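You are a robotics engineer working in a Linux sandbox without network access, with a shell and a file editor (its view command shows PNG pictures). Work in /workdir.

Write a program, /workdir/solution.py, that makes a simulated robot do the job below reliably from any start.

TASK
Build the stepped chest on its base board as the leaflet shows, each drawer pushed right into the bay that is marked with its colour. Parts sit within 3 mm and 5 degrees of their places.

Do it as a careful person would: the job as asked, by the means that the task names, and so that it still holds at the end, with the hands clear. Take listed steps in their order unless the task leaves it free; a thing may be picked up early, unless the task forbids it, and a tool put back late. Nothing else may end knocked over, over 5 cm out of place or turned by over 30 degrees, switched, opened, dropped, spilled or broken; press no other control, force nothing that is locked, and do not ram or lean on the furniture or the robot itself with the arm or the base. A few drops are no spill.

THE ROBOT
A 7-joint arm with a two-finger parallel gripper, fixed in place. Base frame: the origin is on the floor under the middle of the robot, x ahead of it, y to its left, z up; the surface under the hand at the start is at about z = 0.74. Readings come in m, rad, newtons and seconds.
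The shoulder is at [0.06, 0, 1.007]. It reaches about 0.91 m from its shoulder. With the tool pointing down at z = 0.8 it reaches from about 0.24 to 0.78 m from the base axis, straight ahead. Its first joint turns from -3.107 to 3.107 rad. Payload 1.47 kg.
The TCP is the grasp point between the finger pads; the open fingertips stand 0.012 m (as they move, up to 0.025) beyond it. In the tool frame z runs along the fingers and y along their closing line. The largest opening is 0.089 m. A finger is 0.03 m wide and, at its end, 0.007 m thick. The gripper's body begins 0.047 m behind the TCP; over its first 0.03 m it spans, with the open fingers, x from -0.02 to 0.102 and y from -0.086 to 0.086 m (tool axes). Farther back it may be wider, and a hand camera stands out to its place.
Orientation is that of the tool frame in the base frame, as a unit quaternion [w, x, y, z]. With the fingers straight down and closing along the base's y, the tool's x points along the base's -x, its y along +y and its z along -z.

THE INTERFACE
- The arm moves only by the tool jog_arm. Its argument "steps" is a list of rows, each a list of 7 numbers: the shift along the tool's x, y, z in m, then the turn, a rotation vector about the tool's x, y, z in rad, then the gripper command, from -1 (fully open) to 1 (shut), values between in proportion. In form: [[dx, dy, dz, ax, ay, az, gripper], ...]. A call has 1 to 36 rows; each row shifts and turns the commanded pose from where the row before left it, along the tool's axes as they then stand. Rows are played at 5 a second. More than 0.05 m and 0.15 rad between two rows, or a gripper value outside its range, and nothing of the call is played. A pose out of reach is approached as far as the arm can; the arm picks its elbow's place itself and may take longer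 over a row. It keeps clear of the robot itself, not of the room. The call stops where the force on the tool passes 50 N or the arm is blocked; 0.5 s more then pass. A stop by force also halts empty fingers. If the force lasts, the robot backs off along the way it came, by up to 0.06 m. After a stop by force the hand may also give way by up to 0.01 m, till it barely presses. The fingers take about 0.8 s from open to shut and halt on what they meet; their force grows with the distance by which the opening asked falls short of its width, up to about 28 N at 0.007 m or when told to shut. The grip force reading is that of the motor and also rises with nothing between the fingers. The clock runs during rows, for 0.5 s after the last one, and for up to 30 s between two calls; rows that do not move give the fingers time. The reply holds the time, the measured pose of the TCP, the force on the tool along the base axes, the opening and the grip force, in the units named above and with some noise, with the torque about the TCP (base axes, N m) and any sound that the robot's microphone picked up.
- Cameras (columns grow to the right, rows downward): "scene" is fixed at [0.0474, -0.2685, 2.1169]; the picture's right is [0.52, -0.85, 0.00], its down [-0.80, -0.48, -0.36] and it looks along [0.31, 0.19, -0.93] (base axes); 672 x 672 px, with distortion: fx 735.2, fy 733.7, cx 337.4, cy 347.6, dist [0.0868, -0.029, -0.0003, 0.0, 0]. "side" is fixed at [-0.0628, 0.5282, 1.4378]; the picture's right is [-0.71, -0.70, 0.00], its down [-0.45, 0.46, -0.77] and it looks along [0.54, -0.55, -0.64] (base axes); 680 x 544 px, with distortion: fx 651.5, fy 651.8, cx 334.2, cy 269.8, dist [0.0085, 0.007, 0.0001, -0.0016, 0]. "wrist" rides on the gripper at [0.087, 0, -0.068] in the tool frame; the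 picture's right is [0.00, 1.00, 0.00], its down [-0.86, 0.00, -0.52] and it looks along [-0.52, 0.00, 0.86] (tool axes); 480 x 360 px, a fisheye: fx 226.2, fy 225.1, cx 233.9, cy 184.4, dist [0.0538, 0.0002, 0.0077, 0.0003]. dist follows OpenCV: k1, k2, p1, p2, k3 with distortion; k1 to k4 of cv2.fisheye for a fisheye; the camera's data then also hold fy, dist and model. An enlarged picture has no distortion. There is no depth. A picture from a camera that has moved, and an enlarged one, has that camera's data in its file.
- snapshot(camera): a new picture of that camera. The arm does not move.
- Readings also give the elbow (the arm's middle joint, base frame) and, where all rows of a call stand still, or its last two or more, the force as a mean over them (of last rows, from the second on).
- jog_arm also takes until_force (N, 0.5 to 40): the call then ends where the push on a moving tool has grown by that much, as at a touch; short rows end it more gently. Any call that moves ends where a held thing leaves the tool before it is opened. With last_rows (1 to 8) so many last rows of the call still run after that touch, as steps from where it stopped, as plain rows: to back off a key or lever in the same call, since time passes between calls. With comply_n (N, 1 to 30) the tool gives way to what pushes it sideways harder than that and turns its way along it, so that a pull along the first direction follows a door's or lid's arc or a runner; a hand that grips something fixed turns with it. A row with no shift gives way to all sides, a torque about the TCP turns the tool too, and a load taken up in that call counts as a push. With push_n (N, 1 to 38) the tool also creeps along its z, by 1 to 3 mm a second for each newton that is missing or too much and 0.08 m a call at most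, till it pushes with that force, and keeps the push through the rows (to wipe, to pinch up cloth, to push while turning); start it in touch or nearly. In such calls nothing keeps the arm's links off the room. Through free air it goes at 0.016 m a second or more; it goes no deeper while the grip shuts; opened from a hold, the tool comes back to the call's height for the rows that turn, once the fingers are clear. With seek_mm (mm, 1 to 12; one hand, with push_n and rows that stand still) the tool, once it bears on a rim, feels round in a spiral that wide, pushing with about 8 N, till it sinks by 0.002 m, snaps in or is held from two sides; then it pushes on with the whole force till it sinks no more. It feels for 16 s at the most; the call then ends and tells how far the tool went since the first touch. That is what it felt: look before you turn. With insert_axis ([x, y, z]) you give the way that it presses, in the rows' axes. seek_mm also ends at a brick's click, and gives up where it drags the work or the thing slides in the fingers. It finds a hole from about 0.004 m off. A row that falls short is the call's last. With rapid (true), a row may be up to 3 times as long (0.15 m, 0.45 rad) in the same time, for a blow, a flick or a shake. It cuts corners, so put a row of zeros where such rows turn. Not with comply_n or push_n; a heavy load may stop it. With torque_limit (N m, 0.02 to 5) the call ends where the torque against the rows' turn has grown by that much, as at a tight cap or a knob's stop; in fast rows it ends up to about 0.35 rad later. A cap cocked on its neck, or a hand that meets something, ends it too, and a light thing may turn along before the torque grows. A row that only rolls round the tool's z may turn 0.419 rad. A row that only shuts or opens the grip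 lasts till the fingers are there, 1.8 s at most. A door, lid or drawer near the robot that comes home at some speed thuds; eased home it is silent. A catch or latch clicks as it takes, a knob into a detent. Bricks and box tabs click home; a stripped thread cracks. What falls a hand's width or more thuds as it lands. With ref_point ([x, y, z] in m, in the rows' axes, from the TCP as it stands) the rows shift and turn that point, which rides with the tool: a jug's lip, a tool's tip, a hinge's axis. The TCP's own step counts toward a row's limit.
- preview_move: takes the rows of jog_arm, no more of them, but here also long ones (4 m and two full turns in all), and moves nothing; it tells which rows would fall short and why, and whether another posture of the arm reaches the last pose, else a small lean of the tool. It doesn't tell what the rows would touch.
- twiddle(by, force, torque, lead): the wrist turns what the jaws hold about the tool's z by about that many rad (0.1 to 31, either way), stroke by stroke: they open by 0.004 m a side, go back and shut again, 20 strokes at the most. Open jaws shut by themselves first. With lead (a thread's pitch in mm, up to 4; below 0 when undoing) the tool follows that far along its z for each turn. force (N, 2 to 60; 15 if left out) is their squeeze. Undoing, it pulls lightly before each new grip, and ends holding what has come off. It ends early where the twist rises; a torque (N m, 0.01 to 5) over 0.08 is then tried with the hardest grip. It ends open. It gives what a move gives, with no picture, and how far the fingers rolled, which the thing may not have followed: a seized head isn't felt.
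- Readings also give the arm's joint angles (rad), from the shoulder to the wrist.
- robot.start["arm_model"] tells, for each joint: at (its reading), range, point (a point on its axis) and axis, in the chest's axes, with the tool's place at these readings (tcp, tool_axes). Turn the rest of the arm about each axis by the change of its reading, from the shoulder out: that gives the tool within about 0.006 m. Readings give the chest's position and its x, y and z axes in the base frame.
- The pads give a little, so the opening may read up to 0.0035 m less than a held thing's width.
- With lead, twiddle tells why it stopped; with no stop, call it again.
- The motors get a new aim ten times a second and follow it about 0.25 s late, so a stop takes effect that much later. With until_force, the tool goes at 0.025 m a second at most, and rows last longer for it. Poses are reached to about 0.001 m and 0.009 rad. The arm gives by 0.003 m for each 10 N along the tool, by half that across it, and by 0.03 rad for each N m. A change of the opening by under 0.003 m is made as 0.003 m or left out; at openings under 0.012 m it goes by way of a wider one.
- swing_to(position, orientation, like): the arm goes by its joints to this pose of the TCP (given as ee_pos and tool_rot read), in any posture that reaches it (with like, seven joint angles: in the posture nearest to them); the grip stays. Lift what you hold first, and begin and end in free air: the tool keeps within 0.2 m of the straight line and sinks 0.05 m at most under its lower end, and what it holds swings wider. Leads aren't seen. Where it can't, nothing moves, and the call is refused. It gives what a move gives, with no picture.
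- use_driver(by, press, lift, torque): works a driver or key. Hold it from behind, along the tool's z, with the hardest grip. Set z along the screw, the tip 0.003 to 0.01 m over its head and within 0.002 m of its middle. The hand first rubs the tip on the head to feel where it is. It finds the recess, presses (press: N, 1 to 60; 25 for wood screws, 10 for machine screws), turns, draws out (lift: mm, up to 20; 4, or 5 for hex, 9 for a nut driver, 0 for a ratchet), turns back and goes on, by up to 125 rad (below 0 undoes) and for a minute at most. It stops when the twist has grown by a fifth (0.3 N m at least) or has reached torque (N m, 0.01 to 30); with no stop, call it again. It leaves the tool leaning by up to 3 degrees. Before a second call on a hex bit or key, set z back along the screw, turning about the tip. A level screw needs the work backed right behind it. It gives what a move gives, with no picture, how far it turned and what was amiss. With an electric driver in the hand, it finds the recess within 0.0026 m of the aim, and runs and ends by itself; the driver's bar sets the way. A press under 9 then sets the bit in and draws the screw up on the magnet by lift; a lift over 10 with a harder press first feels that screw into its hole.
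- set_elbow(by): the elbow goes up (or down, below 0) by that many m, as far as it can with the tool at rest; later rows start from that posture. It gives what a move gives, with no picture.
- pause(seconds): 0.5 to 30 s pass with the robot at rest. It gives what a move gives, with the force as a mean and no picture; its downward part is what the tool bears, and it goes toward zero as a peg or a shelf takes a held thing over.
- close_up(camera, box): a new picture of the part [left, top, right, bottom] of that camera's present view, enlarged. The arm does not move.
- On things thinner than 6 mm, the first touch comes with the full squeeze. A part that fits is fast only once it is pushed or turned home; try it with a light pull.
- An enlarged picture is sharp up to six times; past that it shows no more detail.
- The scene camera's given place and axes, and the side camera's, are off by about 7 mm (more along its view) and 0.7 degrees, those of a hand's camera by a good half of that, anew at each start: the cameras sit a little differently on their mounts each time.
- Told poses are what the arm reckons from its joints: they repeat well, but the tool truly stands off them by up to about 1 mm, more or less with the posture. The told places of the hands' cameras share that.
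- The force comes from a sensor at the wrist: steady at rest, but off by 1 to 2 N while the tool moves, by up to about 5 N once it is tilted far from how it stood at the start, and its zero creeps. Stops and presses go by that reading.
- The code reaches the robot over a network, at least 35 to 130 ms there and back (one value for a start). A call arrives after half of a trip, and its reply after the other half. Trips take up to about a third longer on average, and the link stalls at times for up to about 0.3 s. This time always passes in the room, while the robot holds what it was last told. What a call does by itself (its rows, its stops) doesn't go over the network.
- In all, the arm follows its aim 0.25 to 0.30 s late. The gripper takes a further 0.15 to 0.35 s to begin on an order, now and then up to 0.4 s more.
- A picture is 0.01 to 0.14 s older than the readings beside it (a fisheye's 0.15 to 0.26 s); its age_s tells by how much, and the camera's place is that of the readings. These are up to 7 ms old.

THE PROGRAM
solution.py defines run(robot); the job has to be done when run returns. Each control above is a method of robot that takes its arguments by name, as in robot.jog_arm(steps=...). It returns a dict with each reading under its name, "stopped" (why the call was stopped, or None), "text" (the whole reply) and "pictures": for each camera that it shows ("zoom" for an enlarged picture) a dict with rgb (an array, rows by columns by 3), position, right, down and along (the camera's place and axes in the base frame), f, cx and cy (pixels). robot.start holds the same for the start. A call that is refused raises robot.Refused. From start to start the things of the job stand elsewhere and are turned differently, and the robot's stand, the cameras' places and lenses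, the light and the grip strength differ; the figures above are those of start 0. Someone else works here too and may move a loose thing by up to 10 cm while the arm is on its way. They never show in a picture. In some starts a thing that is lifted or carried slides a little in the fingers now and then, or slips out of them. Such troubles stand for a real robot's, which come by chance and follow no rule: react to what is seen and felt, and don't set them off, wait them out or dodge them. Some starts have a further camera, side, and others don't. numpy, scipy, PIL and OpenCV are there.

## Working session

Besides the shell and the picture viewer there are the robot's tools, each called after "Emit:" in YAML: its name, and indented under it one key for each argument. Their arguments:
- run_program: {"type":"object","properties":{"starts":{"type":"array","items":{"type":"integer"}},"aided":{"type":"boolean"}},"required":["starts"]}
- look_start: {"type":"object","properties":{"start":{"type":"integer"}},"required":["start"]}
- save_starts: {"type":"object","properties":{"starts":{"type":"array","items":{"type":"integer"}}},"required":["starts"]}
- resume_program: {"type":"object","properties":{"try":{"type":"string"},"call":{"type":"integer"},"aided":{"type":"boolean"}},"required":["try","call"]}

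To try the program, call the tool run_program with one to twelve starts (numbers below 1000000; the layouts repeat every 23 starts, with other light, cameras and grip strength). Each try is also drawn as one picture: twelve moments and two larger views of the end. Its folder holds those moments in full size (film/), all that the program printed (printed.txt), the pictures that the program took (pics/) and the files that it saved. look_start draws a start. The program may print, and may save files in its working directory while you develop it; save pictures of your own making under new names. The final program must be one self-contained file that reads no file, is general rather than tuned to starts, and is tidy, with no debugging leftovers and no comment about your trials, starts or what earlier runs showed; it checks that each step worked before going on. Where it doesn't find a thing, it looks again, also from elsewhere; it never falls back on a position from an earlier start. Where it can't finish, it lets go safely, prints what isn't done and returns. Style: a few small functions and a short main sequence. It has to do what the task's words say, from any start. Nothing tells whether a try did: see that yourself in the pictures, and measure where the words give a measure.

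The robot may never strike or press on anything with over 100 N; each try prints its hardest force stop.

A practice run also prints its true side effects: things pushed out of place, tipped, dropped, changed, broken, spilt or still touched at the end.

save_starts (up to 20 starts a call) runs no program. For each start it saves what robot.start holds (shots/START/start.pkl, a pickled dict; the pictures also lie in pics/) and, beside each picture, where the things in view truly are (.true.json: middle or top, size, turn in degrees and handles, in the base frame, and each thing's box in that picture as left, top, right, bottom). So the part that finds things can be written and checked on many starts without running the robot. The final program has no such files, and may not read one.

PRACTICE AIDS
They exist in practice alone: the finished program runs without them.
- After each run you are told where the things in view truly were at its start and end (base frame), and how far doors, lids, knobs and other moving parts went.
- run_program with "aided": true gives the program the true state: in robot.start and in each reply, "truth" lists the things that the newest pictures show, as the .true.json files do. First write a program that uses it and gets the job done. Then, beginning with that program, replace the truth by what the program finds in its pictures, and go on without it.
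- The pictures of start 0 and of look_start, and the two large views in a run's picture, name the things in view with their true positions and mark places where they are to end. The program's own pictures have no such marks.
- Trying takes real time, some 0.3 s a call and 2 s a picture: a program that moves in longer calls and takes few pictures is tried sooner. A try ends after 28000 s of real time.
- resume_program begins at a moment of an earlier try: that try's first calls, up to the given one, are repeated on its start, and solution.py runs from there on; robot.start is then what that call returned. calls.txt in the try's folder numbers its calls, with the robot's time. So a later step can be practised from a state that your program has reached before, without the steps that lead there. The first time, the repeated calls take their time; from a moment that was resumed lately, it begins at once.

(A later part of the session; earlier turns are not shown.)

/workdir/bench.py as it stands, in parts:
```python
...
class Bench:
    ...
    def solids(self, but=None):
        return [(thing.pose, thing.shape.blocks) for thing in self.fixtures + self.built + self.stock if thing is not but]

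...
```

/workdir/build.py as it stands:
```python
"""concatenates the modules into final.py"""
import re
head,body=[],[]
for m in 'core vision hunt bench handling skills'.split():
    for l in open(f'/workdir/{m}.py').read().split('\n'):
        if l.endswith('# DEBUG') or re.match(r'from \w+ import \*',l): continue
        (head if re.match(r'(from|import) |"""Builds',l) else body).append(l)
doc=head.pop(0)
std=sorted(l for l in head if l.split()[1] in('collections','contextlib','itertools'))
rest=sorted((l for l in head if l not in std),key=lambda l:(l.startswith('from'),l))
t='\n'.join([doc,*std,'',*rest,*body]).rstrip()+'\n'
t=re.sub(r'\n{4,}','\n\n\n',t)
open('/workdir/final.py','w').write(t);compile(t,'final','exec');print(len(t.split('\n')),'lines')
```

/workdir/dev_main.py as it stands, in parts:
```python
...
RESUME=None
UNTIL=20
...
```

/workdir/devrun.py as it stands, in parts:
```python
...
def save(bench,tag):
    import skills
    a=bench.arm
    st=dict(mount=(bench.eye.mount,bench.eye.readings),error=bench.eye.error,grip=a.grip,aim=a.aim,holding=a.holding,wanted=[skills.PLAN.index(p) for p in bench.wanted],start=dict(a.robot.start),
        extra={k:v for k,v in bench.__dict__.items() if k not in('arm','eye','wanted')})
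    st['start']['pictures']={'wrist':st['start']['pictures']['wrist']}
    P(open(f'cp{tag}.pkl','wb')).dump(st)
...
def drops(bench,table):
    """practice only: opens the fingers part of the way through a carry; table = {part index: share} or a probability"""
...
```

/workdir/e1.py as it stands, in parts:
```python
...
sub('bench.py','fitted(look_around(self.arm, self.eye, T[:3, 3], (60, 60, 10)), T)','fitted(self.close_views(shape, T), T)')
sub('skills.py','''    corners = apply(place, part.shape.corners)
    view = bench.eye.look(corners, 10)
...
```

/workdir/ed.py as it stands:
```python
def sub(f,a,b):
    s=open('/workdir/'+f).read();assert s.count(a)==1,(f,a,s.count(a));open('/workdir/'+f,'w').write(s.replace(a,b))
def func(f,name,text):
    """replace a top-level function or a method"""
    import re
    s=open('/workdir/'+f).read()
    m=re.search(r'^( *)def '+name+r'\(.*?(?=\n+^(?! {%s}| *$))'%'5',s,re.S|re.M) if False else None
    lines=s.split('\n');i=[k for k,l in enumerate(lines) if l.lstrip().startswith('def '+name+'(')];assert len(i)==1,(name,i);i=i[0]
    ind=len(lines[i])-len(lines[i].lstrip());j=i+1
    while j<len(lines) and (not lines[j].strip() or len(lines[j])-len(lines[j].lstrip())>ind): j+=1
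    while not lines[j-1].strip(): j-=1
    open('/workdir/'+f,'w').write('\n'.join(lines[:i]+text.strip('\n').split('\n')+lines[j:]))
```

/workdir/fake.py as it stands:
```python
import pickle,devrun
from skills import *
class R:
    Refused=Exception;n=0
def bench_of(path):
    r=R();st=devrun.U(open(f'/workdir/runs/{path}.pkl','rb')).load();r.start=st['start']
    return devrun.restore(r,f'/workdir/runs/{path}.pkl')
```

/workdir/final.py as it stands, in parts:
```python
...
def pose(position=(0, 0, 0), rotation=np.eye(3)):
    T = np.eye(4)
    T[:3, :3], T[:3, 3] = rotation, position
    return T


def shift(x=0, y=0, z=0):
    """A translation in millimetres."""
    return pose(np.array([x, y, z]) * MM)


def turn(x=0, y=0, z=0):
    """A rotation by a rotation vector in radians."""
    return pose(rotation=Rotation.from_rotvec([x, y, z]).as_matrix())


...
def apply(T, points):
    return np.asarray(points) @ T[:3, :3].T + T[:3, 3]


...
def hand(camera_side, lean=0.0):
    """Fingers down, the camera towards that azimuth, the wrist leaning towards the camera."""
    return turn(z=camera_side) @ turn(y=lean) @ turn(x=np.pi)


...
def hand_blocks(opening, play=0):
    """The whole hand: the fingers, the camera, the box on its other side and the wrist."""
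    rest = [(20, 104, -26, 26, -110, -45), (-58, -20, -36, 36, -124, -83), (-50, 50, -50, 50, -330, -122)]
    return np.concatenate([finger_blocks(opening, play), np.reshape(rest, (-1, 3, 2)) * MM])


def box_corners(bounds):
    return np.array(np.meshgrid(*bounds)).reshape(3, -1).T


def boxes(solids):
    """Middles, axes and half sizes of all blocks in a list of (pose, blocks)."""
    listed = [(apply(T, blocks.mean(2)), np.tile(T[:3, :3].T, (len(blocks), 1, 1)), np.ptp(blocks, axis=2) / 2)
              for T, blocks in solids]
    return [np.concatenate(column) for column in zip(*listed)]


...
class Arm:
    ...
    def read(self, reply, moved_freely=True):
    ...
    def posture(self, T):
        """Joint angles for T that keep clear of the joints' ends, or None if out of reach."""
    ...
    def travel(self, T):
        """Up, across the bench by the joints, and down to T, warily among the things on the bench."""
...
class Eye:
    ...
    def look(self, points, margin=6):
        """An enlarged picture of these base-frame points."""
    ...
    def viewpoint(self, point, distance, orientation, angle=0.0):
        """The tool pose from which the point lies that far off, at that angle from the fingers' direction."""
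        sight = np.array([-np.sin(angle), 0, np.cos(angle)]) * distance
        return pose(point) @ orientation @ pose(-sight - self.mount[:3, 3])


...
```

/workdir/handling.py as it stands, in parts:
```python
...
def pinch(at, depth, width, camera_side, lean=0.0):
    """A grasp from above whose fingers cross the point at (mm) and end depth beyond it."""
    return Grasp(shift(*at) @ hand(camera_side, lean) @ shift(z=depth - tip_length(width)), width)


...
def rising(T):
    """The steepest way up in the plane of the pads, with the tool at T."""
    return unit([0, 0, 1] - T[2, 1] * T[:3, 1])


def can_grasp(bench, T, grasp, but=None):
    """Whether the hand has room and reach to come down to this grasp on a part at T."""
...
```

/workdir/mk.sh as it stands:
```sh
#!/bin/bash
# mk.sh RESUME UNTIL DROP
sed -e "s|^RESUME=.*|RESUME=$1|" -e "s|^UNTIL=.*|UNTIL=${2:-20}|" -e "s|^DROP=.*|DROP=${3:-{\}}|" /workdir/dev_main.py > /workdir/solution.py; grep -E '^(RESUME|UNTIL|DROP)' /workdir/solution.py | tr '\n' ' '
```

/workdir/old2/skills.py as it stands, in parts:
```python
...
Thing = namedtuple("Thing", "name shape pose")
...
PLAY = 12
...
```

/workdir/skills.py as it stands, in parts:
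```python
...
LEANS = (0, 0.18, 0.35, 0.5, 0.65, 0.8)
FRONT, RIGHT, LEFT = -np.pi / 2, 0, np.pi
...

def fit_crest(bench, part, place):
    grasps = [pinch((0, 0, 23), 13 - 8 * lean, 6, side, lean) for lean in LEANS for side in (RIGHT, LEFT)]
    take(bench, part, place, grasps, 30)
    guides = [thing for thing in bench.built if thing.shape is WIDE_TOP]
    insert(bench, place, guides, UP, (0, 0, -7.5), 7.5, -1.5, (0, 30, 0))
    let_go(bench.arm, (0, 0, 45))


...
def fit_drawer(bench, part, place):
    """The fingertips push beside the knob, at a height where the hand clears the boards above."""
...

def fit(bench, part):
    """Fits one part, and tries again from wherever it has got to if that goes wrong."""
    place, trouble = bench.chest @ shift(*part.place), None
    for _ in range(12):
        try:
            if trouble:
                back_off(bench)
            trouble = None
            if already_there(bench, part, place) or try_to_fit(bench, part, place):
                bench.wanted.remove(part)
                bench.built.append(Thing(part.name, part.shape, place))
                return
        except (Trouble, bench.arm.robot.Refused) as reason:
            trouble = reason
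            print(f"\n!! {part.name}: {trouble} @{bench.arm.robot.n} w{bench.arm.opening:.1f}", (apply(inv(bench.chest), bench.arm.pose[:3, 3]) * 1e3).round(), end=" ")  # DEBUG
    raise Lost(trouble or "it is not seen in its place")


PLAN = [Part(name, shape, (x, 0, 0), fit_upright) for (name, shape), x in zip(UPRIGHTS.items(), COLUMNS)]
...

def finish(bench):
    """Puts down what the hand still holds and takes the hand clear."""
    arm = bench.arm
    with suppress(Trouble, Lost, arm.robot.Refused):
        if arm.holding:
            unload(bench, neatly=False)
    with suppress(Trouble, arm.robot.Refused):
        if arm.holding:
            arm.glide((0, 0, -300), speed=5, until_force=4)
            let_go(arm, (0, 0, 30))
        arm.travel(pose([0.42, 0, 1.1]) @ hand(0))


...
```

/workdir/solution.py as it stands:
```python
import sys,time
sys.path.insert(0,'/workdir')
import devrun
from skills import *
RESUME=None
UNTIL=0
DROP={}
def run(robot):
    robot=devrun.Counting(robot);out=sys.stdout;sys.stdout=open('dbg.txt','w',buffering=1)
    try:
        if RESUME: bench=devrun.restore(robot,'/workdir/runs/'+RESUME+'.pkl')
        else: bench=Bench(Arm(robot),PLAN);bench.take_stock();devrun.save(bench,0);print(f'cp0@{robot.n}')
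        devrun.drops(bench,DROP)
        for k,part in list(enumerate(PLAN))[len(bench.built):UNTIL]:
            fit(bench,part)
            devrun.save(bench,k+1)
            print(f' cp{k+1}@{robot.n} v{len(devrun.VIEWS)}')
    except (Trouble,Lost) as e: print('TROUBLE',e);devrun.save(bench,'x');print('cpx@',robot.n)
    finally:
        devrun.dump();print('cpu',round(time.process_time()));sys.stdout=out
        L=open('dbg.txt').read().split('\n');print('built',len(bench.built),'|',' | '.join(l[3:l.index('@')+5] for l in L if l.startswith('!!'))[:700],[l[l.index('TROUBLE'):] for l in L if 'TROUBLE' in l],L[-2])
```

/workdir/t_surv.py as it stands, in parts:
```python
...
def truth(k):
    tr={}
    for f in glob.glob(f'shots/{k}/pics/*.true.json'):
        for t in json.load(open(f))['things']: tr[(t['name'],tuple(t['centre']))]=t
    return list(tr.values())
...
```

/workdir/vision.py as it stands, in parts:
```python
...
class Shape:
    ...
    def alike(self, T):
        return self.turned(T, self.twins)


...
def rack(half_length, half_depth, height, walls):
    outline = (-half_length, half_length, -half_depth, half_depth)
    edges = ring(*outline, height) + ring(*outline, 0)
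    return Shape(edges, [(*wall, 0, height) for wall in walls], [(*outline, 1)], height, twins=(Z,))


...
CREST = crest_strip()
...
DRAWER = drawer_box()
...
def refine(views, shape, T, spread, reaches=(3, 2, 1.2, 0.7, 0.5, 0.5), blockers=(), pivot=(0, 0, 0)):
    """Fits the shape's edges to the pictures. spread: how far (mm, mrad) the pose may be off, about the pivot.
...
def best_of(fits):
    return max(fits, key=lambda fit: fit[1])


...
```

```bash
cd /workdir; sed -n 140,165p vision.py; python3 - <<'E'
from t_surv import *
for k in range(12):
    tr=truth(k)
    def c(n): return np.array([t['centre'][:2] for t in tr if n in t['name']])
    def far(n):
        p=c(n)
        if not len(p): return '-'
        r=np.linalg.norm(p-[0.06,0],axis=1); i=r.argmax(); j=r.argmin()
        return f"{n[:5]} ({p[i][0]:.2f},{p[i][1]:.2f}) r{r[i]:.2f}/{r[j]:.2f}"
    print(k,*[far(n) for n in('upright','panel','crest','top board','shelf','drawer')], [round(t['yaw']) for t in tr if 'crest' in t['name'] or 'tall end' in t['name'] or 'wide' in t['name']])
E
```

```text
    return Shape(edges, [(*wall, 0, height) for wall in walls], [(*outline, 1)], height, twins=(Z,))


BASE = base_board()
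UPRIGHTS = {"tall end upright": upright(126, {1: (38, 82)}, False),
            "tall inner upright": upright(126, {-1: (38, 82), 1: (38,)}, True),
            "medium upright": upright(82, {-1: (38,), 1: ()}, True), "short upright": upright(38, {-1: ()}, False)}
PANELS = {"tall back panel": back_panel(125.7, 3.7), "medium back panel": back_panel(81.7, 5.7),
          "short back panel": back_panel(37.7, 15.7)}
CREST = crest_strip()
NARROW_TOP = top_board(28.9, [(20, 25.9, -15.5, 15.5)], X)
WIDE_TOP = top_board(34.4, [(25.5, 31.4, -15.4, 15.4), (-31.4, -25.5, -15.4, 15.4), (-15.3, 15.3, 24.7, 31.3)], Y)
SHELF = shelf_board()
DRAWER = drawer_box()
UPRIGHT_RACK = rack(100, 54, 24, [(max(x - 19.5, -100), min(x + 19.5, 100), -54, 54) for x in range(-100, 101, 50)]
                    + [(-100, 100, -54, -46), (-100, 100, 46, 54)])
PANEL_RACK = rack(143, 22, 28, [(-143, 143, -22, -3), (-143, 143, 3, 22)]
                  + [(x - 3, x + 3, -3, 3) for x in range(-140, 141, 70)])
TOP_RAILS, SHELF_RAILS = rails(135), rails(125)
TABLE = Shape([], [(-900, 900, -900, 900, -100, 0)])
UNDERLAY = Shape(ring(-125, 125, -83, 71, -7), [(-125, 125, -83, 71, -BASE_HEIGHT, -7)])
LEAFLET = Shape([], [(-216, 216, -8, 150, -60, 300)], [(-210, 210, 0, 120, 1)], twins=(Z,))


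# ---------------------------------------------------------------- finding and fitting

0 uprig (0.74,0.09) r0.68/0.64 panel (0.65,-0.35) r0.68/0.63 crest (0.65,-0.42) r0.72/0.72 top b (0.34,0.25) r0.37/0.29 shelf (0.46,0.33) r0.52/0.50 drawe (0.50,-0.34) r0.55/0.37 [-61, -88, -90]
1 uprig (0.79,0.14) r0.74/0.72 panel (0.70,-0.28) r0.70/0.68 crest (0.69,-0.35) r0.72/0.72 top b (0.40,0.36) r0.49/0.38 shelf (0.56,0.40) r0.64/0.59 drawe (0.54,-0.31) r0.57/0.43 [-66, -89, -100]
2 uprig (0.65,0.29) r0.66/0.65 panel (0.63,-0.31) r0.65/0.58 crest (0.63,-0.38) r0.69/0.69 top b (0.32,0.39) r0.47/0.33 shelf (0.44,0.48) r0.61/0.57 drawe (0.50,-0.23) r0.50/0.32 [-71, -90, -85]
3 uprig (0.82,0.22) r0.79/0.76 panel (0.67,-0.32) r0.69/0.64 crest (0.66,-0.39) r0.72/0.72 top b (0.39,0.44) r0.55/0.41 shelf (0.56,0.48) r0.69/0.66 drawe (0.56,-0.20) r0.54/0.40 [-55, -91, -94]
4 uprig (0.73,0.38) r0.77/0.68 panel (0.67,-0.37) r0.71/0.65 crest (0.67,-0.44) r0.75/0.75 top b (0.37,0.39) r0.50/0.39 shelf (0.58,0.39) r0.65/0.59 drawe (0.55,-0.27) r0.56/0.37 [-102, -81, -90]
5 uprig (0.71,0.10) r0.66/0.62 panel (0.60,-0.46) r0.71/0.63 crest (0.60,-0.53) r0.76/0.76 top b (0.37,0.23) r0.39/0.29 shelf (0.48,0.33) r0.54/0.50 drawe (0.38,-0.48) r0.57/0.38 [-61, -100, -89]
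6 uprig (0.66,0.37) r0.71/0.65 panel (0.65,-0.39) r0.71/0.65 crest (0.65,-0.46) r0.74/0.74 top b (0.41,0.42) r0.55/0.42 shelf (0.52,0.38) r0.59/0.56 drawe (0.45,-0.47) r0.61/0.39 [-88, -88, -94]
7 uprig (0.75,0.21) r0.72/0.72 panel (0.65,-0.43) r0.73/0.67 crest (0.64,-0.50) r0.77/0.77 top b (0.39,0.23) r0.40/0.34 shelf (0.58,0.29) r0.60/0.58 drawe (0.54,-0.39) r0.62/0.45 [-80, -86, -94]
8 uprig (0.75,-0.01) r0.69/0.61 panel (0.65,-0.40) r0.71/0.66 crest (0.63,-0.47) r0.74/0.74 top b (0.37,0.19) r0.36/0.27 shelf (0.51,0.23) r0.51/0.45 drawe (0.37,-0.56) r0.64/0.43 [-54, -102, -100]
9 uprig (0.76,0.02) r0.70/0.66 panel (0.60,-0.45) r0.71/0.62 crest (0.61,-0.52) r0.76/0.76 top b (0.36,0.31) r0.43/0.31 shelf (0.52,0.19) r0.50/0.49 drawe (0.41,-0.49) r0.60/0.40 [-68, -93, -86]
10 uprig (0.76,0.40) r0.81/0.70 panel (0.61,-0.27) r0.61/0.57 crest (0.61,-0.34) r0.65/0.65 top b (0.38,0.49) r0.58/0.43 shelf (0.50,0.49) r0.66/0.60 drawe (0.50,-0.21) r0.49/0.28 [-110, -90, -90]
11 uprig (0.67,0.23) r0.66/0.60 panel (0.64,-0.44) r0.73/0.64 crest (0.65,-0.51) r0.78/0.78 top b (0.37,0.33) r0.45/0.31 shelf (0.48,0.35) r0.54/0.50 drawe (0.53,-0.36) r0.60/0.43 [-96, -98, -85]
```

```bash
cd /workdir; cat > t51.py <<'E'
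from fake import *
import sys
b=bench_of('044_start16/cp0')
b.fixtures=b.fixtures[:1]
def first(th,grasps):
    for T,(l,g) in product(th.shape.alike(th.pose),grasps):
        if T[2,2]>.9 and can_grasp(b,T,g,th): return l
    return None
fl=b.floor
print('crest: rows x, cols y; yaw -100/-88/-78')
L1=(0,.35,.5,.65,.8,-.8,-.95,-1.1,-1.25)
for x in (.62,.66,.70,.74):
    row=[]
    for y in (-.45,-.5,-.55,-.6):
        c=[]
        for yaw in (-102,-90,-78):
            T=pose([x,y,fl+.022])@turn(z=np.radians(yaw))
            th=Thing('crest strip',CREST,T); b.stock=[th]
            b.fixtures=b.fixtures[:1]+[Thing('holder',PANEL_RACK,T@shift(-105,0,-22))]
            side=lambda l: LEFT if l>=0 else RIGHT
            c.append(next((l for l in L1 if can_grasp(b,T,pinch((0,0,23),13-8*abs(l),6,side(l),l),th)),None))
        row.append(c)
    print(x,row)
E
python3 t51.py
```

```text
crest: rows x, cols y; yaw -100/-88/-78
0.62 [[0.35, 0.35, 0.35], [0.35, 0.35, 0.35], [0.65, 0.5, 0.35], [None, 0.65, 0.65]]
0.66 [[0.35, 0.35, 0.35], [-0.8, 0.5, 0.35], [None, -0.8, 0.65], [None, None, -0.8]]
0.7 [[None, 0.5, 0.5], [None, -0.8, 0.65], [None, None, -0.8], [None, None, None]]
0.74 [[None, None, 0.65], [None, None, -0.95], [None, None, None], [None, None, None]]
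```

```bash
cd /workdir; grep -l follow runs/*/dbg.txt runs/*/printed.txt 2>/dev/null | head; grep -oh "follow [0-9.]* \[[^]]*\]" runs/*/dbg.txt runs/*/printed.txt | head -20; grep -h "not where it was" runs/*/dbg.txt runs/*/printed.txt | cut -c1-140 | head -20
cat > t52.py <<'E'
from fake import *
b=bench_of('044_start16/cp0')
th=[t for t in b.stock if t.shape is CREST][0]
b.stock=[th]
for lean in (-.65,-.8,-.87,-.95,-1.1,-1.25):
    g=pinch((0,0,23),13-8*abs(lean),6,RIGHT,lean)
    P=th.pose@g.pose
    q=b.arm.posture(P); qa=b.arm.posture(shift(*rising(P)*50)@P)
    print(lean,can_grasp(b,th.pose,g,th),round(gap(boxes([(P,hand_blocks(6,PLAY))]),boxes(b.solids(th))),1),q if q is None else q.round(2).tolist(),qa is not None)
    place=b.chest@shift(*PLAN[-1].place)
    for f in CREST.alike(place):
        q=b.arm.posture(f@g.pose); print('    place',q if q is None else q.round(2).tolist())
E
python3 t52.py
```

```text
runs/033_start27/dbg.txt
runs/040_start31/dbg.txt
follow 0.91 [-8.9  6.6]
follow 0.55 [ -7.9 -11.4]
follow 0.57 [-9.7 22.5]
follow 0.53 [ -6.8 -32.3]
follow 0.80 [ 1.4 -0.1]
follow 0.49 [ -2.7 -22.3]
follow 0.49 [ 5.1 19.6]
follow 0.44 [ -5.6 -37.8]
!! left bay drawer: it is not where it was @482 w58.8 [ 147. -196.   65.] hunt1 0.81 exam 0.80 0.27 0.59 0.37 [ 220. -175.   -0.] [-0.0, -0.
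!! left bay drawer: it is not where it was @599 w58.0 [305. -44.  66.] left bay  1.00 c18h0 held 0.79 SLID 0.97 [-0.6  1.6 -0.9  7.9 -0.8  5
!! short back panel: it is not where it was @172 w16.0 [379. 115.  93.] hunt0 0.76 exam 0.58 0.64 0.64 0.58 [237.  94.  -7.] [-0.03, 0.31, -
!! left bay drawer: it is not where it was @621 w58.7 [ 438. -198.   66.] left bay  0.93 c22h20 held 0.88 push 0.7 ok 0.75 1.4 [ 0.3 -1.4  0
!! left bay drawer: it is not where it was @403 w58.8 [ 476. -109.   67.] left bay  0.87 c21h20 
!! left bay drawer: it is not where it was @503 w59.1 [ 430. -128.   66.] gone left bay drawer hunt1 0.86 exam 0.97 0.51 0.81 0.50 0.96 0.97
!! tall back panel: it is not where it was @197 w15.9 [-54.  35. 185.] tall back 0.66 c5h100 held 0.90 held 0.96 left 2.4 ok 0.46 0.7 
!! left bay drawer: it is not where it was @1226 w59.1 [304.  14.  65.] gone left bay drawer hunt14 0.88 exam 0.96 0.44 0.84 0.46 0.96 0.96 
!! medium back panel: it is not where it was @528 w16.0 [251. 104. 128.] follow 0.91 [-8.9  6.6] follow 0.55 [ -7.9 -11.4] follow 0.57 [-9.7
!! left bay drawer: it is not where it was @484 w58.4 [ 115. -123.   63.] gone left bay drawer hunt0 0.94 exam 0.94 0.39 0.81 0.41 0.94 0.95
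shelf board: it is not where it was 191 64.3 [417.  315.6 826.5]
!! tall end upright: it is not where it was @50 w20.8 [814.3 222.1 940.3]
!! short back panel: it is not where it was @272 w15.8 [ 673.6 -316.4  852.7]
wide top  0.25 it is not where it was
short bac 0.37 it is not where it was
narrow to 0.27 it is not where it was
built 14 | left bay drawer: it slipped out of the fingers @392  | left bay drawer: it is not seen in its place @438  | left bay drawer: the 
built 20 | tall back panel: it slipped out of the fingers @143  | shelf board: it slipped out of the fingers @470  | shelf board: it slipped
built 6 | short back panel: it is not where it was @172  ['TROUBLE it lies where the hand cannot get at it'] cpu 82
built 20 | narrow top board: it slipped out of the fingers @278  | shelf board: it slipped out of the fingers @400  | shelf board: it slippe
-0.65 False 2.7 None False
    place [0.31, 0.32, -0.21, 1.84, -0.64, 1.15, 2.0]
    place [-0.61, 0.46, 0.26, 1.64, 0.5, 1.34, -2.12]
-0.8 False 2.7 None False
    place [0.42, 0.37, -0.27, 1.83, -0.74, 1.22, 2.09]
    place [-0.78, 0.55, 0.43, 1.59, 0.52, 1.4, -2.13]
-0.87 False 2.7 None True
    place [0.63, 0.43, -0.49, 1.83, -0.71, 1.21, 2.09]
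    place [-0.79, 0.59, 0.41, 1.56, 0.57, 1.45, -2.16]
-0.95 True 2.7 [-0.48, 1.37, -0.37, 0.68, -0.71, 0.71, 1.53] True
    place [0.66, 0.46, -0.5, 1.82, -0.76, 1.24, 2.14]
    place [-0.86, 0.65, 0.49, 1.53, 0.57, 1.48, -2.16]
-1.1 True 2.8 [-0.43, 1.36, -0.41, 0.76, -0.94, 0.7, 1.78] True
    place [0.77, 0.56, -0.59, 1.8, -0.8, 1.29, 2.19]
    place [-0.92, 0.75, 0.53, 1.48, 0.61, 1.55, -2.18]
-1.25 False -4.1 [-0.39, 1.4, -0.47, 0.77, -1.12, 0.73, 1.99] True
    place [0.85, 0.67, -0.66, 1.77, -0.82, 1.34, 2.23]
    place [-0.94, 0.85, 0.54, 1.42, 0.67, 1.63, -2.2]
```

```bash
cd /workdir; cat dev_main.py; cat devrun.py
```

```text
import sys,time
sys.path.insert(0,'/workdir')
import devrun
from skills import *
RESUME=None
UNTIL=20
DROP={}
def run(robot):
    robot=devrun.Counting(robot);out=sys.stdout;sys.stdout=open('dbg.txt','w',buffering=1)
    try:
        if RESUME: bench=devrun.restore(robot,'/workdir/runs/'+RESUME+'.pkl')
        else: bench=Bench(Arm(robot),PLAN);bench.take_stock();devrun.save(bench,0);print(f'cp0@{robot.n}')
        devrun.drops(bench,DROP)
        for k,part in list(enumerate(PLAN))[len(bench.built):UNTIL]:
            fit(bench,part)
            devrun.save(bench,k+1)
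            print(f' cp{k+1}@{robot.n} v{len(devrun.VIEWS)}')
    except (Trouble,Lost) as e: print('TROUBLE',e);devrun.save(bench,'x');print('cpx@',robot.n)
    finally:
        devrun.dump();print('cpu',round(time.process_time()));sys.stdout=out
        L=open('dbg.txt').read().split('\n');print('built',len(bench.built),'|',' | '.join(l[3:l.index('@')+5] for l in L if l.startswith('!!'))[:700],[l[l.index('TROUBLE'):] for l in L if 'TROUBLE' in l],L[-2])
"""development hooks: logs every fit with its pictures"""
import sys,pickle,copy,traceback,time
sys.path.insert(0,'/workdir')
import numpy as np
import core,vision
np.set_printoptions(suppress=True,precision=1,linewidth=200)
LOG=[];VIEWS=[];EXTRA=[]
_refine=vision.refine
def refine(views,shape,T,*a,**k):
    o=_refine(views,shape,T,*a,**k)
    if len(views)<=2 or 'examine' in [f.name for f in traceback.extract_stack(limit=3)]:
        ids=[]
        for v in views:
            if not hasattr(v,'nr'): v.nr=len(VIEWS);VIEWS.append(bare(v))
            ids.append(v.nr)
        LOG.append(dict(who=sys._getframe(1).f_code.co_name,ids=ids,shape=shape,T0=T,T=o[0],sup=o[1],a=a,k=k))
    return o
vision.refine=refine
def bare(v):
    w=copy.copy(v);w.smooth=None;w.eye=copy.copy(v.eye);w.eye.arm=None;w.eye.lens=None;return w
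def dump():
    P(open('log.pkl','wb')).dump((LOG,VIEWS,EXTRA))
def load(run):
    import glob,cv2
    L,V,X=U(open(glob.glob(f'/workdir/runs/{run}/log.pkl')[0],'rb')).load()
    for v in V+[v for x in X or [] for v in x[2]]: v.smooth=cv2.GaussianBlur(np.sqrt(v.rgb.astype(np.float32)),(0,0),0.7)
    return L,V,X
class Counting:
    def __init__(s,robot,n=0):
        global CALLS;CALLS=open('trace.txt','w');s.__dict__.update(r=robot,n=n,start=robot.start,Refused=robot.Refused)
    def __getattr__(s,k):
        f=getattr(s.r,k)
        def g(*a,**kw):
            s.n+=1;r=f(*a,**kw)
            if 'ee_pos' in r and k!='close_up':
                who=[x.name for x in traceback.extract_stack()[-7:-1] if x.name not in('<genexpr>','move','go','g')][-3:]
                CALLS.write(f"{s.n} {k} {'/'.join(who)} p{(np.array(r['ee_pos'])*1e3).round(1)} q{' '.join(f'{x:.2f}' for x in r['joint angles'])} w{r['grip_width']*1e3:.1f} F{np.round(r['force'],1)} {r['stopped'] or ''} {r.get('sound','') or ''}\n");CALLS.flush()
            elif k=='preview_move' and 'fall short' in r['text']: CALLS.write(f"{s.n} {r['text'][:200]}\n")
            return r
        return g
def shapes():
    v=vision
    return [v.BASE,*v.UPRIGHTS.values(),*v.PANELS.values(),v.CREST,v.NARROW_TOP,v.WIDE_TOP,v.SHELF,v.DRAWER,v.UPRIGHT_RACK,v.PANEL_RACK,v.TABLE,v.LEAFLET,v.UNDERLAY,v.TOP_RAILS,v.SHELF_RAILS]
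class P(pickle.Pickler):
    def persistent_id(s,o):
        for i,x in enumerate(shapes()):
            if o is x: return i
class U(pickle.Unpickler):
    def persistent_load(s,i): return shapes()[i]
def save(bench,tag):
    import skills
    a=bench.arm
    st=dict(mount=(bench.eye.mount,bench.eye.readings),error=bench.eye.error,grip=a.grip,aim=a.aim,holding=a.holding,wanted=[skills.PLAN.index(p) for p in bench.wanted],start=dict(a.robot.start),
        extra={k:v for k,v in bench.__dict__.items() if k not in('arm','eye','wanted')})
    st['start']['pictures']={'wrist':st['start']['pictures']['wrist']}
    P(open(f'cp{tag}.pkl','wb')).dump(st)
def restore(robot,path):
    import skills
    st=U(open(path,'rb')).load();now=robot.start;robot.start=st['start']
    b=skills.Bench.__new__(skills.Bench);b.arm=core.Arm(robot);b.eye=core.Eye(b.arm)
    b.arm.read(now,False);b.arm.aim=st['aim'];b.arm.grip=st['grip'];b.arm.holding=st['holding'];b.eye.error=st['error']
    if 'mount' in st: b.eye.mount,b.eye.readings=st['mount']
    b.wanted=[skills.PLAN[i] for i in st['wanted']]
    b.failed=[];b.__dict__.update(st['extra']);return b
def drops(bench,table):
    """practice only: opens the fingers part of the way through a carry; table = {part index: share} or a probability"""
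    import handling
    rng=np.random.default_rng(int(abs(bench.chest[0,3])*1e7))
    if not isinstance(table,dict): table={k:rng.uniform(0,1) for k in range(20) if rng.uniform()<table}
    arm=bench.arm;go=arm.go
    def dropping(*path,**kw):
        k=len(bench.built)
        if sys._getframe(1).f_code.co_name=='carry' and k in table:
            go(*path[:1+int(table.pop(k)*(len(path)-1))],rest=0)
            arm.set_opening(arm.opening+10);arm.set_opening(0)
            raise core.Trouble('DROPPED')
        return go(*path,**kw)
    arm.go=dropping
```

```bash
cd /workdir; python3 - <<'E'
from ed import *
sub('skills.py','''def fit_crest(bench, part, place):
    grasps = [pinch((0, 0, 23), 13 - 8 * lean, 6, side, lean) for lean in LEANS for side in (RIGHT, LEFT)]
''','''def fit_crest(bench, part, place):
    """For the longest reach the hand leans away from its camera, which would otherwise meet the rack."""
    grasps = [pinch((0, 0, 23), 13 - 8 * abs(lean), 6, side, lean)
              for lean in (*LEANS, -0.8, -0.95, -1.05, -1.15) for side in (RIGHT, LEFT)]
''')
E
cat > t53.py <<'E'
import devrun
from fake import *
b=bench_of('044_start16/cp0')
b.built=[Thing(p.name,p.shape,b.chest@shift(*p.place)) for p in PLAN[:19]]
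b.wanted=PLAN[19:]; b.stock=[t for t in b.stock if t.shape is CREST]
import os; os.chdir('runs/044_start16'); devrun.save(b,'c')
E
python3 t53.py
python3 - <<'E'
s=open('/workdir/dev_main.py').read()
if 'AIMFIX' not in s:
    s=s.replace("        devrun.drops(","        if RESUME and RESUME.endswith('cpc'): bench.arm.aim=bench.arm.pose # AIMFIX\n        devrun.drops(")
    open('/workdir/dev_main.py','w').write(s)
E
./mk.sh "'044_start16/cpc'" 20
```

```text
RESUME='044_start16/cpc' UNTIL=20 DROP={} 
```

Emit:
resume_program:
  try: "043_start16"
  call: 810

```text
start 16: the program ran to its end; ended at 1356 s after 30 calls; force stops 0; side effects: none; picture: runs/045_start16/film.png
truly, at the start (base frame, m): tall end upright middle [0.716, 0.047, 0.819], turned -77.0 degrees; tall inner upright middle [0.739, -0.052, 0.819], turned -77.0 degrees; medium upright middle [0.705, 0.094, 0.797], turned -77.0 degrees; short upright middle [0.727, -0.002, 0.775], turned -77.0 degrees; tall back panel middle [0.666, -0.437, 0.807], turned -88.0 degrees; medium back panel middle [0.664, -0.367, 0.787], turned -88.0 degrees; short back panel middle [0.667, -0.507, 0.775], turned -88.0 degrees; wide top board middle [0.408, 0.15, 0.764], turned -83.0 degrees; narrow top board middle [0.42, 0.047, 0.764], turned -83.0 degrees; narrow top board middle [0.431, -0.045, 0.764], turned -83.0 degrees; crest strip middle [0.669, -0.577, 0.77], turned -88.0 degrees; blue chest drawer middle [0.555, -0.421, 0.758], turned -98.0 degrees; shelf board middle [0.529, 0.272, 0.763], turned -91.0 degrees; blue chest drawer middle [0.422, -0.32, 0.758], turned -169.0 degrees; shelf board middle [0.527, 0.187, 0.763], turned -91.0 degrees; blue chest drawer middle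 [0.434, -0.545, 0.758], turned -84.0 degrees
truly, at the end (base frame, m): tall end upright middle [0.566, -0.044, 0.819], turned -90.0 degrees; tall inner upright middle [0.566, -0.103, 0.819], turned -90.0 degrees; medium upright middle [0.566, -0.16, 0.797], turned -90.0 degrees; short upright middle [0.566, -0.215, 0.775], turned -90.0 degrees; tall back panel middle [0.603, -0.073, 0.821], turned 90.0 degrees; medium back panel middle [0.603, -0.13, 0.799], turned -90.0 degrees; short back panel middle [0.603, -0.187, 0.777], turned 90.0 degrees; wide top board middle [0.566, -0.073, 0.888], turned -90.0 degrees; narrow top board middle [0.566, -0.192, 0.8], turned -90.0 degrees; narrow top board middle [0.566, -0.135, 0.844], turned -90.0 degrees; crest strip middle [0.594, -0.073, 0.9], turned -90.0 degrees; blue chest drawer middle [0.555, -0.073, 0.864], turned -90.0 degrees; shelf board middle [0.561, -0.073, 0.843], turned -90.0 degrees; blue chest drawer middle [0.555, -0.073, 0.776], turned -90.0 degrees; shelf board middle [0.561, -0.13, 0.799], turned -90.0 degrees; blue chest drawer middle [0.555, -0.073, 0.82], turned -90.0 degrees
built 20 |  [] cpu 3
```

```bash
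cd /workdir; cat runs/045_start16/dbg.txt; cat runs/045_start16/trace.txt | cut -c1-170
cat > t54.py <<'E'
from fake import *
b=bench_of('044_start16/cp0')
fl=b.floor
sh=UPRIGHTS['medium upright'];top=sh.size[Z]-7.5
print('upright: yaw -115,-100,-85,-70,-50')
for nm in ('short upright','tall end upright'):
  sh=UPRIGHTS[nm];top=sh.size[Z]-7.5
  for x,y in ((.82,.1),(.84,.22),(.80,.33),(.78,.42),(.74,.48),(.8,-.05)):
    c=[]
    for yaw in (-115,-100,-85,-70,-50):
        T=pose([x,y,fl+.0183])@turn(z=np.radians(yaw))
        th=Thing(nm,sh,T); b.stock=[th]
        b.fixtures=b.fixtures[:1]+[Thing('holder',UPRIGHT_RACK,T@shift(75,0,-18.3))]
        c.append(next((l for l in (*LEANS,.95,1.1) if can_grasp(b,T,pinch((0,-45*l,top),18-6*l,9,FRONT,l),th)),None))
    print(nm,x,y,c)
E
python3 t54.py
```

```text
crest str 0.96 c34h20 held 0.89 held 0.76 SLID 1.00 [-0.5 -0.8  1.1 -6.7 25.4  4.9] again held 0.95 held 0.95 ok 0.84 1.5  cp20@30 v7
cpu 3
1 swing_to grip/travel/swing p[ 464.2 -373.9 1070.7] q0.09 0.46 -1.12 1.40 0.41 1.53 0.53 w69.9 F[-0.3 -0.2 -1.1]  
2 jog_arm grip/travel/dropping p[ 601.8 -499.1  918.4] q0.03 1.04 -1.06 1.33 0.47 0.75 0.72 w18.5 F[ 0.2 -0.1 -1.9]  
3 jog_arm grip/travel/dropping p[ 667.9 -561.6  848.6] q-0.21 1.49 -1.17 0.80 0.39 0.67 1.08 w18.5 F[ 0.4 -0.6 -1.9]  
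5 jog_arm take/grip/dropping p[ 670.9 -560.9  827.8] q-0.23 1.52 -1.16 0.76 0.38 0.65 1.11 w18.5 F[ 0.5 -0.3 -1.9]  
6 jog_arm fit_crest/take/grip p[ 670.3 -561.   797.8] q-0.26 1.58 -1.16 0.71 0.37 0.65 1.16 w18.5 F[ 0.5 -0.8 -1.7]  
7 jog_arm take/grip/set_opening p[ 670.3 -561.   797.8] q-0.26 1.58 -1.16 0.71 0.37 0.65 1.16 w5.9 F[ 0.4 -0.6 -1.9]  
8 jog_arm take/grip/dropping p[ 670.4 -561.4  827.9] q-0.23 1.52 -1.16 0.76 0.37 0.65 1.11 w5.9 F[ 0.3 -0.6 -2.1]  
10 jog_arm insert/carry/dropping p[622.9 -58.3 950.4] q1.21 1.23 -1.49 1.71 0.31 1.11 1.39 w5.9 F[ 0.3 -0.5 -2.1]  
13 jog_arm insert/line_up/dropping p[593.9 -56.6 944.2] q1.30 1.23 -1.51 1.84 0.30 1.08 1.40 w5.9 F[ 0.4 -0.9 -2.1]  
14 jog_arm insert/line_up/settle p[593.9 -56.8 935.8] q1.30 1.24 -1.49 1.84 0.31 1.07 1.41 w5.9 F[ 0.3 -0.9 -2. ]  
15 jog_arm line_up/settle/dropping p[594.  -56.7 935.8] q1.30 1.24 -1.49 1.84 0.31 1.07 1.41 w5.9 F[ 0.4 -0.7 -1.8]  
16 jog_arm line_up/settle/dropping p[594.8 -57.3 935.6] q1.29 1.24 -1.49 1.84 0.31 1.07 1.41 w5.9 F[ 0.5 -0.4 -2. ]  
17 jog_arm line_up/settle/dropping p[593.4 -57.5 935.8] q1.30 1.24 -1.49 1.85 0.31 1.07 1.41 w5.9 F[ 0.3 -0.3 -2.2]  
18 jog_arm line_up/settle/dropping p[594.8 -57.5 935.7] q1.29 1.24 -1.49 1.84 0.31 1.07 1.41 w5.9 F[ 0.1 -0.8 -2.1]  
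19 jog_arm line_up/settle/dropping p[594.  -56.7 935.7] q1.30 1.24 -1.49 1.84 0.31 1.07 1.41 w5.9 F[ 0.5 -0.6 -2.1]  
21 jog_arm insert/line_up/dropping p[623.2 -56.4 947.4] q1.20 1.23 -1.48 1.70 0.30 1.12 1.41 w5.9 F[ 0.3 -0.7 -2. ]  
23 jog_arm insert/line_up/dropping p[593.9 -57.1 943.6] q1.30 1.22 -1.50 1.84 0.30 1.08 1.40 w5.9 F[ 0.6 -0.7 -1.8]  
24 jog_arm insert/line_up/settle p[594.1 -56.9 935.8] q1.30 1.23 -1.49 1.84 0.30 1.07 1.41 w5.9 F[ 0.1 -0.7 -2.2]  
26 jog_arm insert/press/glide p[594.  -56.4 929.4] q1.29 1.23 -1.48 1.85 0.31 1.06 1.42 w5.9 F[ 0.2 -0.8 -1.9]  
27 jog_arm insert/press/glide p[593.8 -57.5 926.8] q1.29 1.24 -1.48 1.85 0.31 1.05 1.42 w5.9 F[-0.5 -0.4  1.7]  
28 jog_arm fit_crest/let_go/set_opening p[594.4 -57.5 924.6] q1.29 1.24 -1.47 1.85 0.31 1.05 1.42 w14.1 F[ 0.4 -0.5 -1.8]  
29 jog_arm fit_crest/let_go/glide p[594.5 -57.7 969.5] q1.30 1.20 -1.54 1.81 0.28 1.11 1.37 w14.1 F[ 0.4 -0.5 -1.9]  
upright: yaw -115,-100,-85,-70,-50
short upright 0.82 0.1 [0.35, 0.35, 0.35, 0.35, 0.35]
short upright 0.84 0.22 [0.5, 0.5, 0.35, 0.35, 0.5]
short upright 0.8 0.33 [0.65, 0.5, 0.5, 0.35, 0.35]
short upright 0.78 0.42 [None, 0.65, 0.5, 0.5, 0.5]
short upright 0.74 0.48 [None, 0.65, 0.5, 0.5, 0.5]
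short upright 0.8 -0.05 [0.18, 0.18, 0.18, 0.18, 0.18]
tall end upright 0.82 0.1 [0.35, 0.35, 0.35, 0.35, 0.35]
tall end upright 0.84 0.22 [0.65, 0.5, 0.5, 0.5, 0.5]
tall end upright 0.8 0.33 [0.65, 0.5, 0.5, 0.5, 0.5]
tall end upright 0.78 0.42 [1.1, 0.65, 0.65, 0.5, 0.5]
tall end upright 0.74 0.48 [None, 0.8, 0.65, 0.5, 0.5]
tall end upright 0.8 -0.05 [0.18, 0.18, 0.18, 0.18, 0.35]
```

```bash
cd /workdir; python3 build.py; python3 lint.py; cp final.py solution.py; cp final.py fallback_046.py; wc -l solution.py; ls runs/043_start12/film runs/043_start12/pics | tail -22; for k in 12 13 14 15 17; do echo $k; cat runs/043_start$k/printed.txt; tail -1 runs/043_start$k/calls.txt; done; cat mont.py
```

```text
1755 lines
undefined ['reason', 'refusal']
unused ['__init__', '_']
[]
['        print(f"Stopped at the {bench.wanted[0].name}: {reason}.")', '        print("Not fitted:", ", ".join(part.name for part in bench.wanted))']
1754 solution.py
646_zoom.json
646_zoom.png
647_zoom.json
647_zoom.png
651_zoom.json
651_zoom.png
663_zoom.json
663_zoom.png
668_zoom.json
668_zoom.png
675_zoom.json
675_zoom.png
676_zoom.json
676_zoom.png
683_zoom.json
683_zoom.png
686_zoom.json
686_zoom.png
690_zoom.json
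690_zoom.png
695_zoom.json
695_zoom.png
12
641 1115.5 s jog_arm
13
899 1440.7 s jog_arm
14
831 1430.0 s jog_arm
15
618 1063.2 s jog_arm
17
759 1269.3 s jog_arm
import sys,cv2,numpy as np
out=sys.argv[1]; cols=int(sys.argv[2]); size=int(sys.argv[3]); fs=sys.argv[4:]
ims=[]
for f in fs:
    i=cv2.imread(f); s=size/max(i.shape[:2]); i=cv2.resize(i,None,fx=s,fy=s,interpolation=cv2.INTER_CUBIC if s>1 else cv2.INTER_AREA)
    ims.append(i)
H=max(i.shape[0] for i in ims);W=max(i.shape[1] for i in ims)
rows=(len(ims)+cols-1)//cols
o=np.zeros((rows*H,cols*W,3),np.uint8)
for k,i in enumerate(ims):
    o[k//cols*H:k//cols*H+i.shape[0],k%cols*W:k%cols*W+i.shape[1]]=i
cv2.imwrite(out,o)
```

```bash
cd /workdir; ls runs/043_start12/film; python3 mont.py /tmp/m.png 3 480 $(for k in 12 13 14 15 17; do ls runs/043_start$k/pics/*zoom.png | sort -V | tail -1; done)
```

```text
00_0s.png
01_47s.png
02_93s.png
03_136s.png
04_188s.png
05_265s.png
06_374s.png
07_517s.png
08_714s.png
09_841s.png
10_987s.png
11_1116s.png
```

View /workdir/runs/043_start13/film.png

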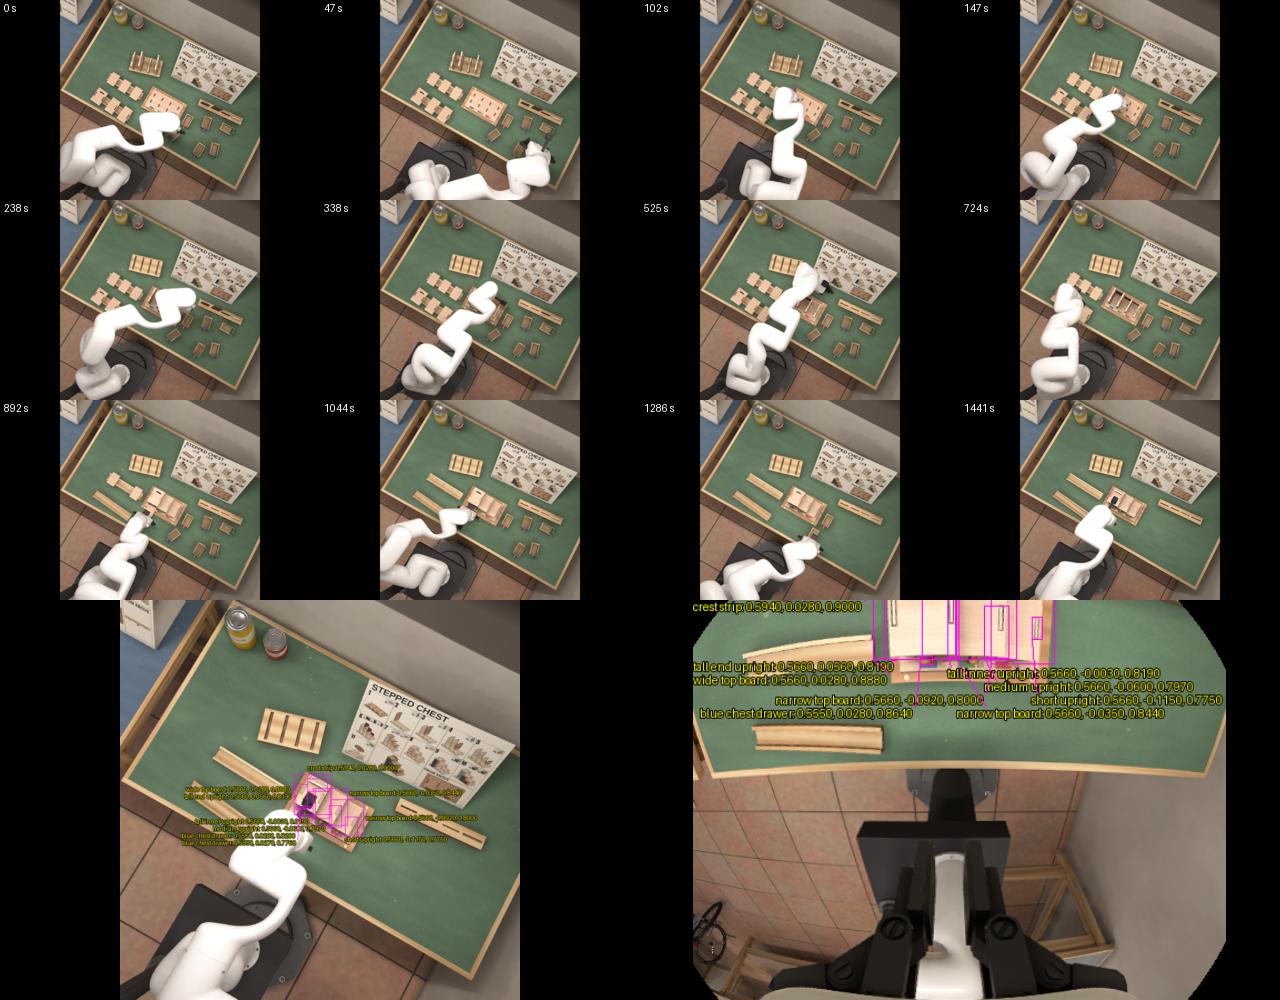

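```bash
cd /workdir; grep -n "def refine" -A42 vision.py; grep -n "def look_around" -A22 hunt.py vision.py
```

```text
257:def refine(views, shape, T, spread, reaches=(3, 2, 1.2, 0.7, 0.5, 0.5), blockers=(), pivot=(0, 0, 0)):
258-    """Fits the shape's edges to the pictures. spread: how far (mm, mrad) the pose may be off, about the pivot.
259-    Returns the pose and the share of its visible edges that the pictures bear out."""
260-    start, step, support = T @ pose(pivot), np.zeros(6), 0.0
261-    for reach in reaches:
262-        slopes, misses, strengths, counts = [], [], [], []
263-        for view in views:
264-            points, pixels, run, count = edge_points(view, shape, T, blockers)
265-            if len(points):
266-                to_camera = inv(view.camera) @ T
267-                scale = view.f / apply(to_camera, points)[:, 2] * MM
268-                offset, strength, normal = nearest_edge(view, pixels, run, np.maximum(reach * scale, 1.5))
269-                push = np.c_[normal, -(normal * (pixels - view.centre)).sum(1) / view.f] @ to_camera[:3, :3]
270-                slopes.append(np.c_[push, np.cross(points - pivot, push)])
271-                misses.append(offset / scale)
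272-                strengths.append(strength)
273-                counts.append(count)
274-        if sum(map(len, misses)) < 12:
275-            return T, 0.0
276-        J, miss, strength, count = map(np.concatenate, (slopes, misses, strengths, counts))
277-        change, stiffness = np.zeros(6), np.diag(1 / np.square(spread))
278-        worth = 1 / (0.25 ** 2 + count * 0.15 ** 2)
279-        for width in np.array([1, 0.5, 0.3, 0.3, 0.3]) * reach:
280-            left = miss - J @ change
281-            weight = worth * np.minimum(strength / 0.5, 1) ** 2 / (1 + (left / width) ** 2) ** 2
282-            change = np.linalg.solve((J.T * weight) @ J + stiffness, (J.T * weight) @ miss - stiffness @ step)
283-        step += change
284-        T = start @ step_pose(step * MM) @ inv(pose(pivot))
285-        support = float(np.average((strength > 0.15) & (abs(miss - J @ change) < 0.7 * reach), weights=worth))
286-    return T, support
287-
288-
289-def best_of(fits):
290-    return max(fits, key=lambda fit: fit[1])
291-
292-
293-FREE = (20, 20, 20, 50, 50, 100)
294-FLAT = (10, 10, 0.1, 0.5, 0.5, 100)
295-
296-
297-def find_base(arm, eye):
298-    """A first pose of the base board from high above, with the picture."""
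299-    for y in (0, 0.25, -0.25):
hunt.py:141:def look_around(arm, eye, point, extent):
hunt.py-142-    """Pictures of the space within extent (mm) of a point, from above and from four sides."""
hunt.py-143-    slants = [(turn(aside, ahead) @ hand(0, -0.3), 0.3) for aside, ahead in ((0, 0.1), (0.45, 0.1), (0, 0.5), (-0.45, 0.1))]
hunt.py-144-    views = []
hunt.py-145-    for attitude, angle in slants + [(hand(np.pi), 0.5)]:
hunt.py-146-        T = eye.viewpoint(point, 0.38, turn(z=np.arctan2(point[1], point[0])) @ attitude, angle)
hunt.py-147-        with suppress(Trouble):
hunt.py-148-            arm.travel(pose([*arm.overhead(T)[:2, 3], 1.07], T[:3, :3]))
hunt.py-149-            views.append(eye.look(point + box_corners(np.outer(extent, (-1, 1))) * MM, 0))
hunt.py-150-    return views
```

```bash
cd /workdir; python3 - <<'E'
from ed import *
sub('skills.py','''def finish(bench):''','''def look_over(bench):
    """Looks at the chest's front and pushes back each drawer that has crept out of its bay."""
    front = apply(bench.chest, box_corners([(-95, 95), (-62, -40), (0, 130)]) * MM)
    bench.arm.travel(bench.eye.viewpoint(front.mean(0), 0.25, pose(rotation=bench.chest[:3, :3]) @ hand(FRONT, 0.45), 0.25))
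    view = bench.eye.look(front)
    for part, thing in zip(PLAN, bench.built):
        if part.shape is DRAWER:
            T, support = best_of(refine([view], DRAWER, thing.pose @ shift(y=-out), (0.7, 3, 0.3, 3, 3, 10),
                                        blockers=bench.solids(thing)) for out in (0, 4, 8))
            print(f"out {(inv(T) @ thing.pose)[Y, 3] / MM:.1f} {support:.2f}", end=" ")  # DEBUG
            if support > LIKELY and (inv(T) @ thing.pose)[Y, 3] > 2.5 * MM:
                bench.stock.append(thing._replace(pose=T))
                fit_drawer(bench, part, thing.pose)


def finish(bench):''')
sub('skills.py','''            fit(bench, part)
    except (Trouble, Lost, robot.Refused) as reason:
        print(f"Stopped at the {bench.wanted[0].name}: {reason}.")
        print("Not fitted:", ", ".join(part.name for part in bench.wanted))
''','''            fit(bench, part)
        look_over(bench)
    except (Trouble, Lost, robot.Refused) as reason:
        print(f"Stopped: {reason}.")
        print("Not done:", ", ".join(part.name for part in bench.wanted) or "the last check of the drawers")
''')
s=open('dev_main.py').read()
s=s.replace("    except (Trouble,Lost)","        if UNTIL==20: look_over(bench);finish(bench);print()\n    except (Trouble,Lost)")
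open('dev_main.py','w').write(s)
E
./mk.sh "'044_start16/cpc'" 20
```

```text
RESUME='044_start16/cpc' UNTIL=20 DROP={} 
```

Emit:
resume_program:
  try: "043_start16"
  call: 810

```text
start 16: the program ran to its end; ended at 1363 s after 29 calls; force stops 0; side effects: none; picture: runs/046_start16/film.png
truly, at the start (base frame, m): tall end upright middle [0.716, 0.047, 0.819], turned -77.0 degrees; tall inner upright middle [0.739, -0.052, 0.819], turned -77.0 degrees; medium upright middle [0.705, 0.094, 0.797], turned -77.0 degrees; short upright middle [0.727, -0.002, 0.775], turned -77.0 degrees; tall back panel middle [0.666, -0.437, 0.807], turned -88.0 degrees; medium back panel middle [0.664, -0.367, 0.787], turned -88.0 degrees; short back panel middle [0.667, -0.507, 0.775], turned -88.0 degrees; wide top board middle [0.408, 0.15, 0.764], turned -83.0 degrees; narrow top board middle [0.42, 0.047, 0.764], turned -83.0 degrees; narrow top board middle [0.431, -0.045, 0.764], turned -83.0 degrees; crest strip middle [0.669, -0.577, 0.77], turned -88.0 degrees; blue chest drawer middle [0.555, -0.421, 0.758], turned -98.0 degrees; shelf board middle [0.529, 0.272, 0.763], turned -91.0 degrees; blue chest drawer middle [0.422, -0.32, 0.758], turned -169.0 degrees; shelf board middle [0.527, 0.187, 0.763], turned -91.0 degrees; blue chest drawer middle [0.434, -0.545, 0.758], turned -84.0 degrees
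truly, at the end (base frame, m): tall end upright middle [0.566, -0.044, 0.819], turned -90.0 degrees; tall inner upright middle [0.566, -0.103, 0.819], turned -90.0 degrees; medium upright middle [0.566, -0.16, 0.797], turned -90.0 degrees; short upright middle [0.566, -0.215, 0.775], turned -90.0 degrees; wide top board middle [0.566, -0.073, 0.888], turned -90.0 degrees; narrow top board middle [0.566, -0.192, 0.8], turned -90.0 degrees; narrow top board middle [0.566, -0.135, 0.844], turned -90.0 degrees; crest strip middle [0.594, -0.073, 0.9], turned -91.0 degrees; blue chest drawer middle [0.555, -0.073, 0.864], turned -90.0 degrees; shelf board middle [0.561, -0.073, 0.843], turned -90.0 degrees; blue chest drawer middle [0.555, -0.073, 0.776], turned -90.0 degrees; shelf board middle [0.561, -0.13, 0.799], turned -90.0 degrees; blue chest drawer middle [0.555, -0.073, 0.82], turned -90.0 degrees; green chest drawer middle [0.555, -0.13, 0.82], turned -90.0 degrees; shelf board middle [0.561, -0.073, 0.799], turned -90.0 degrees; green chest drawer middle [0.555, -0.13, 0.776], turned -90.0 degrees
built 20 |  [] cpu 3
```

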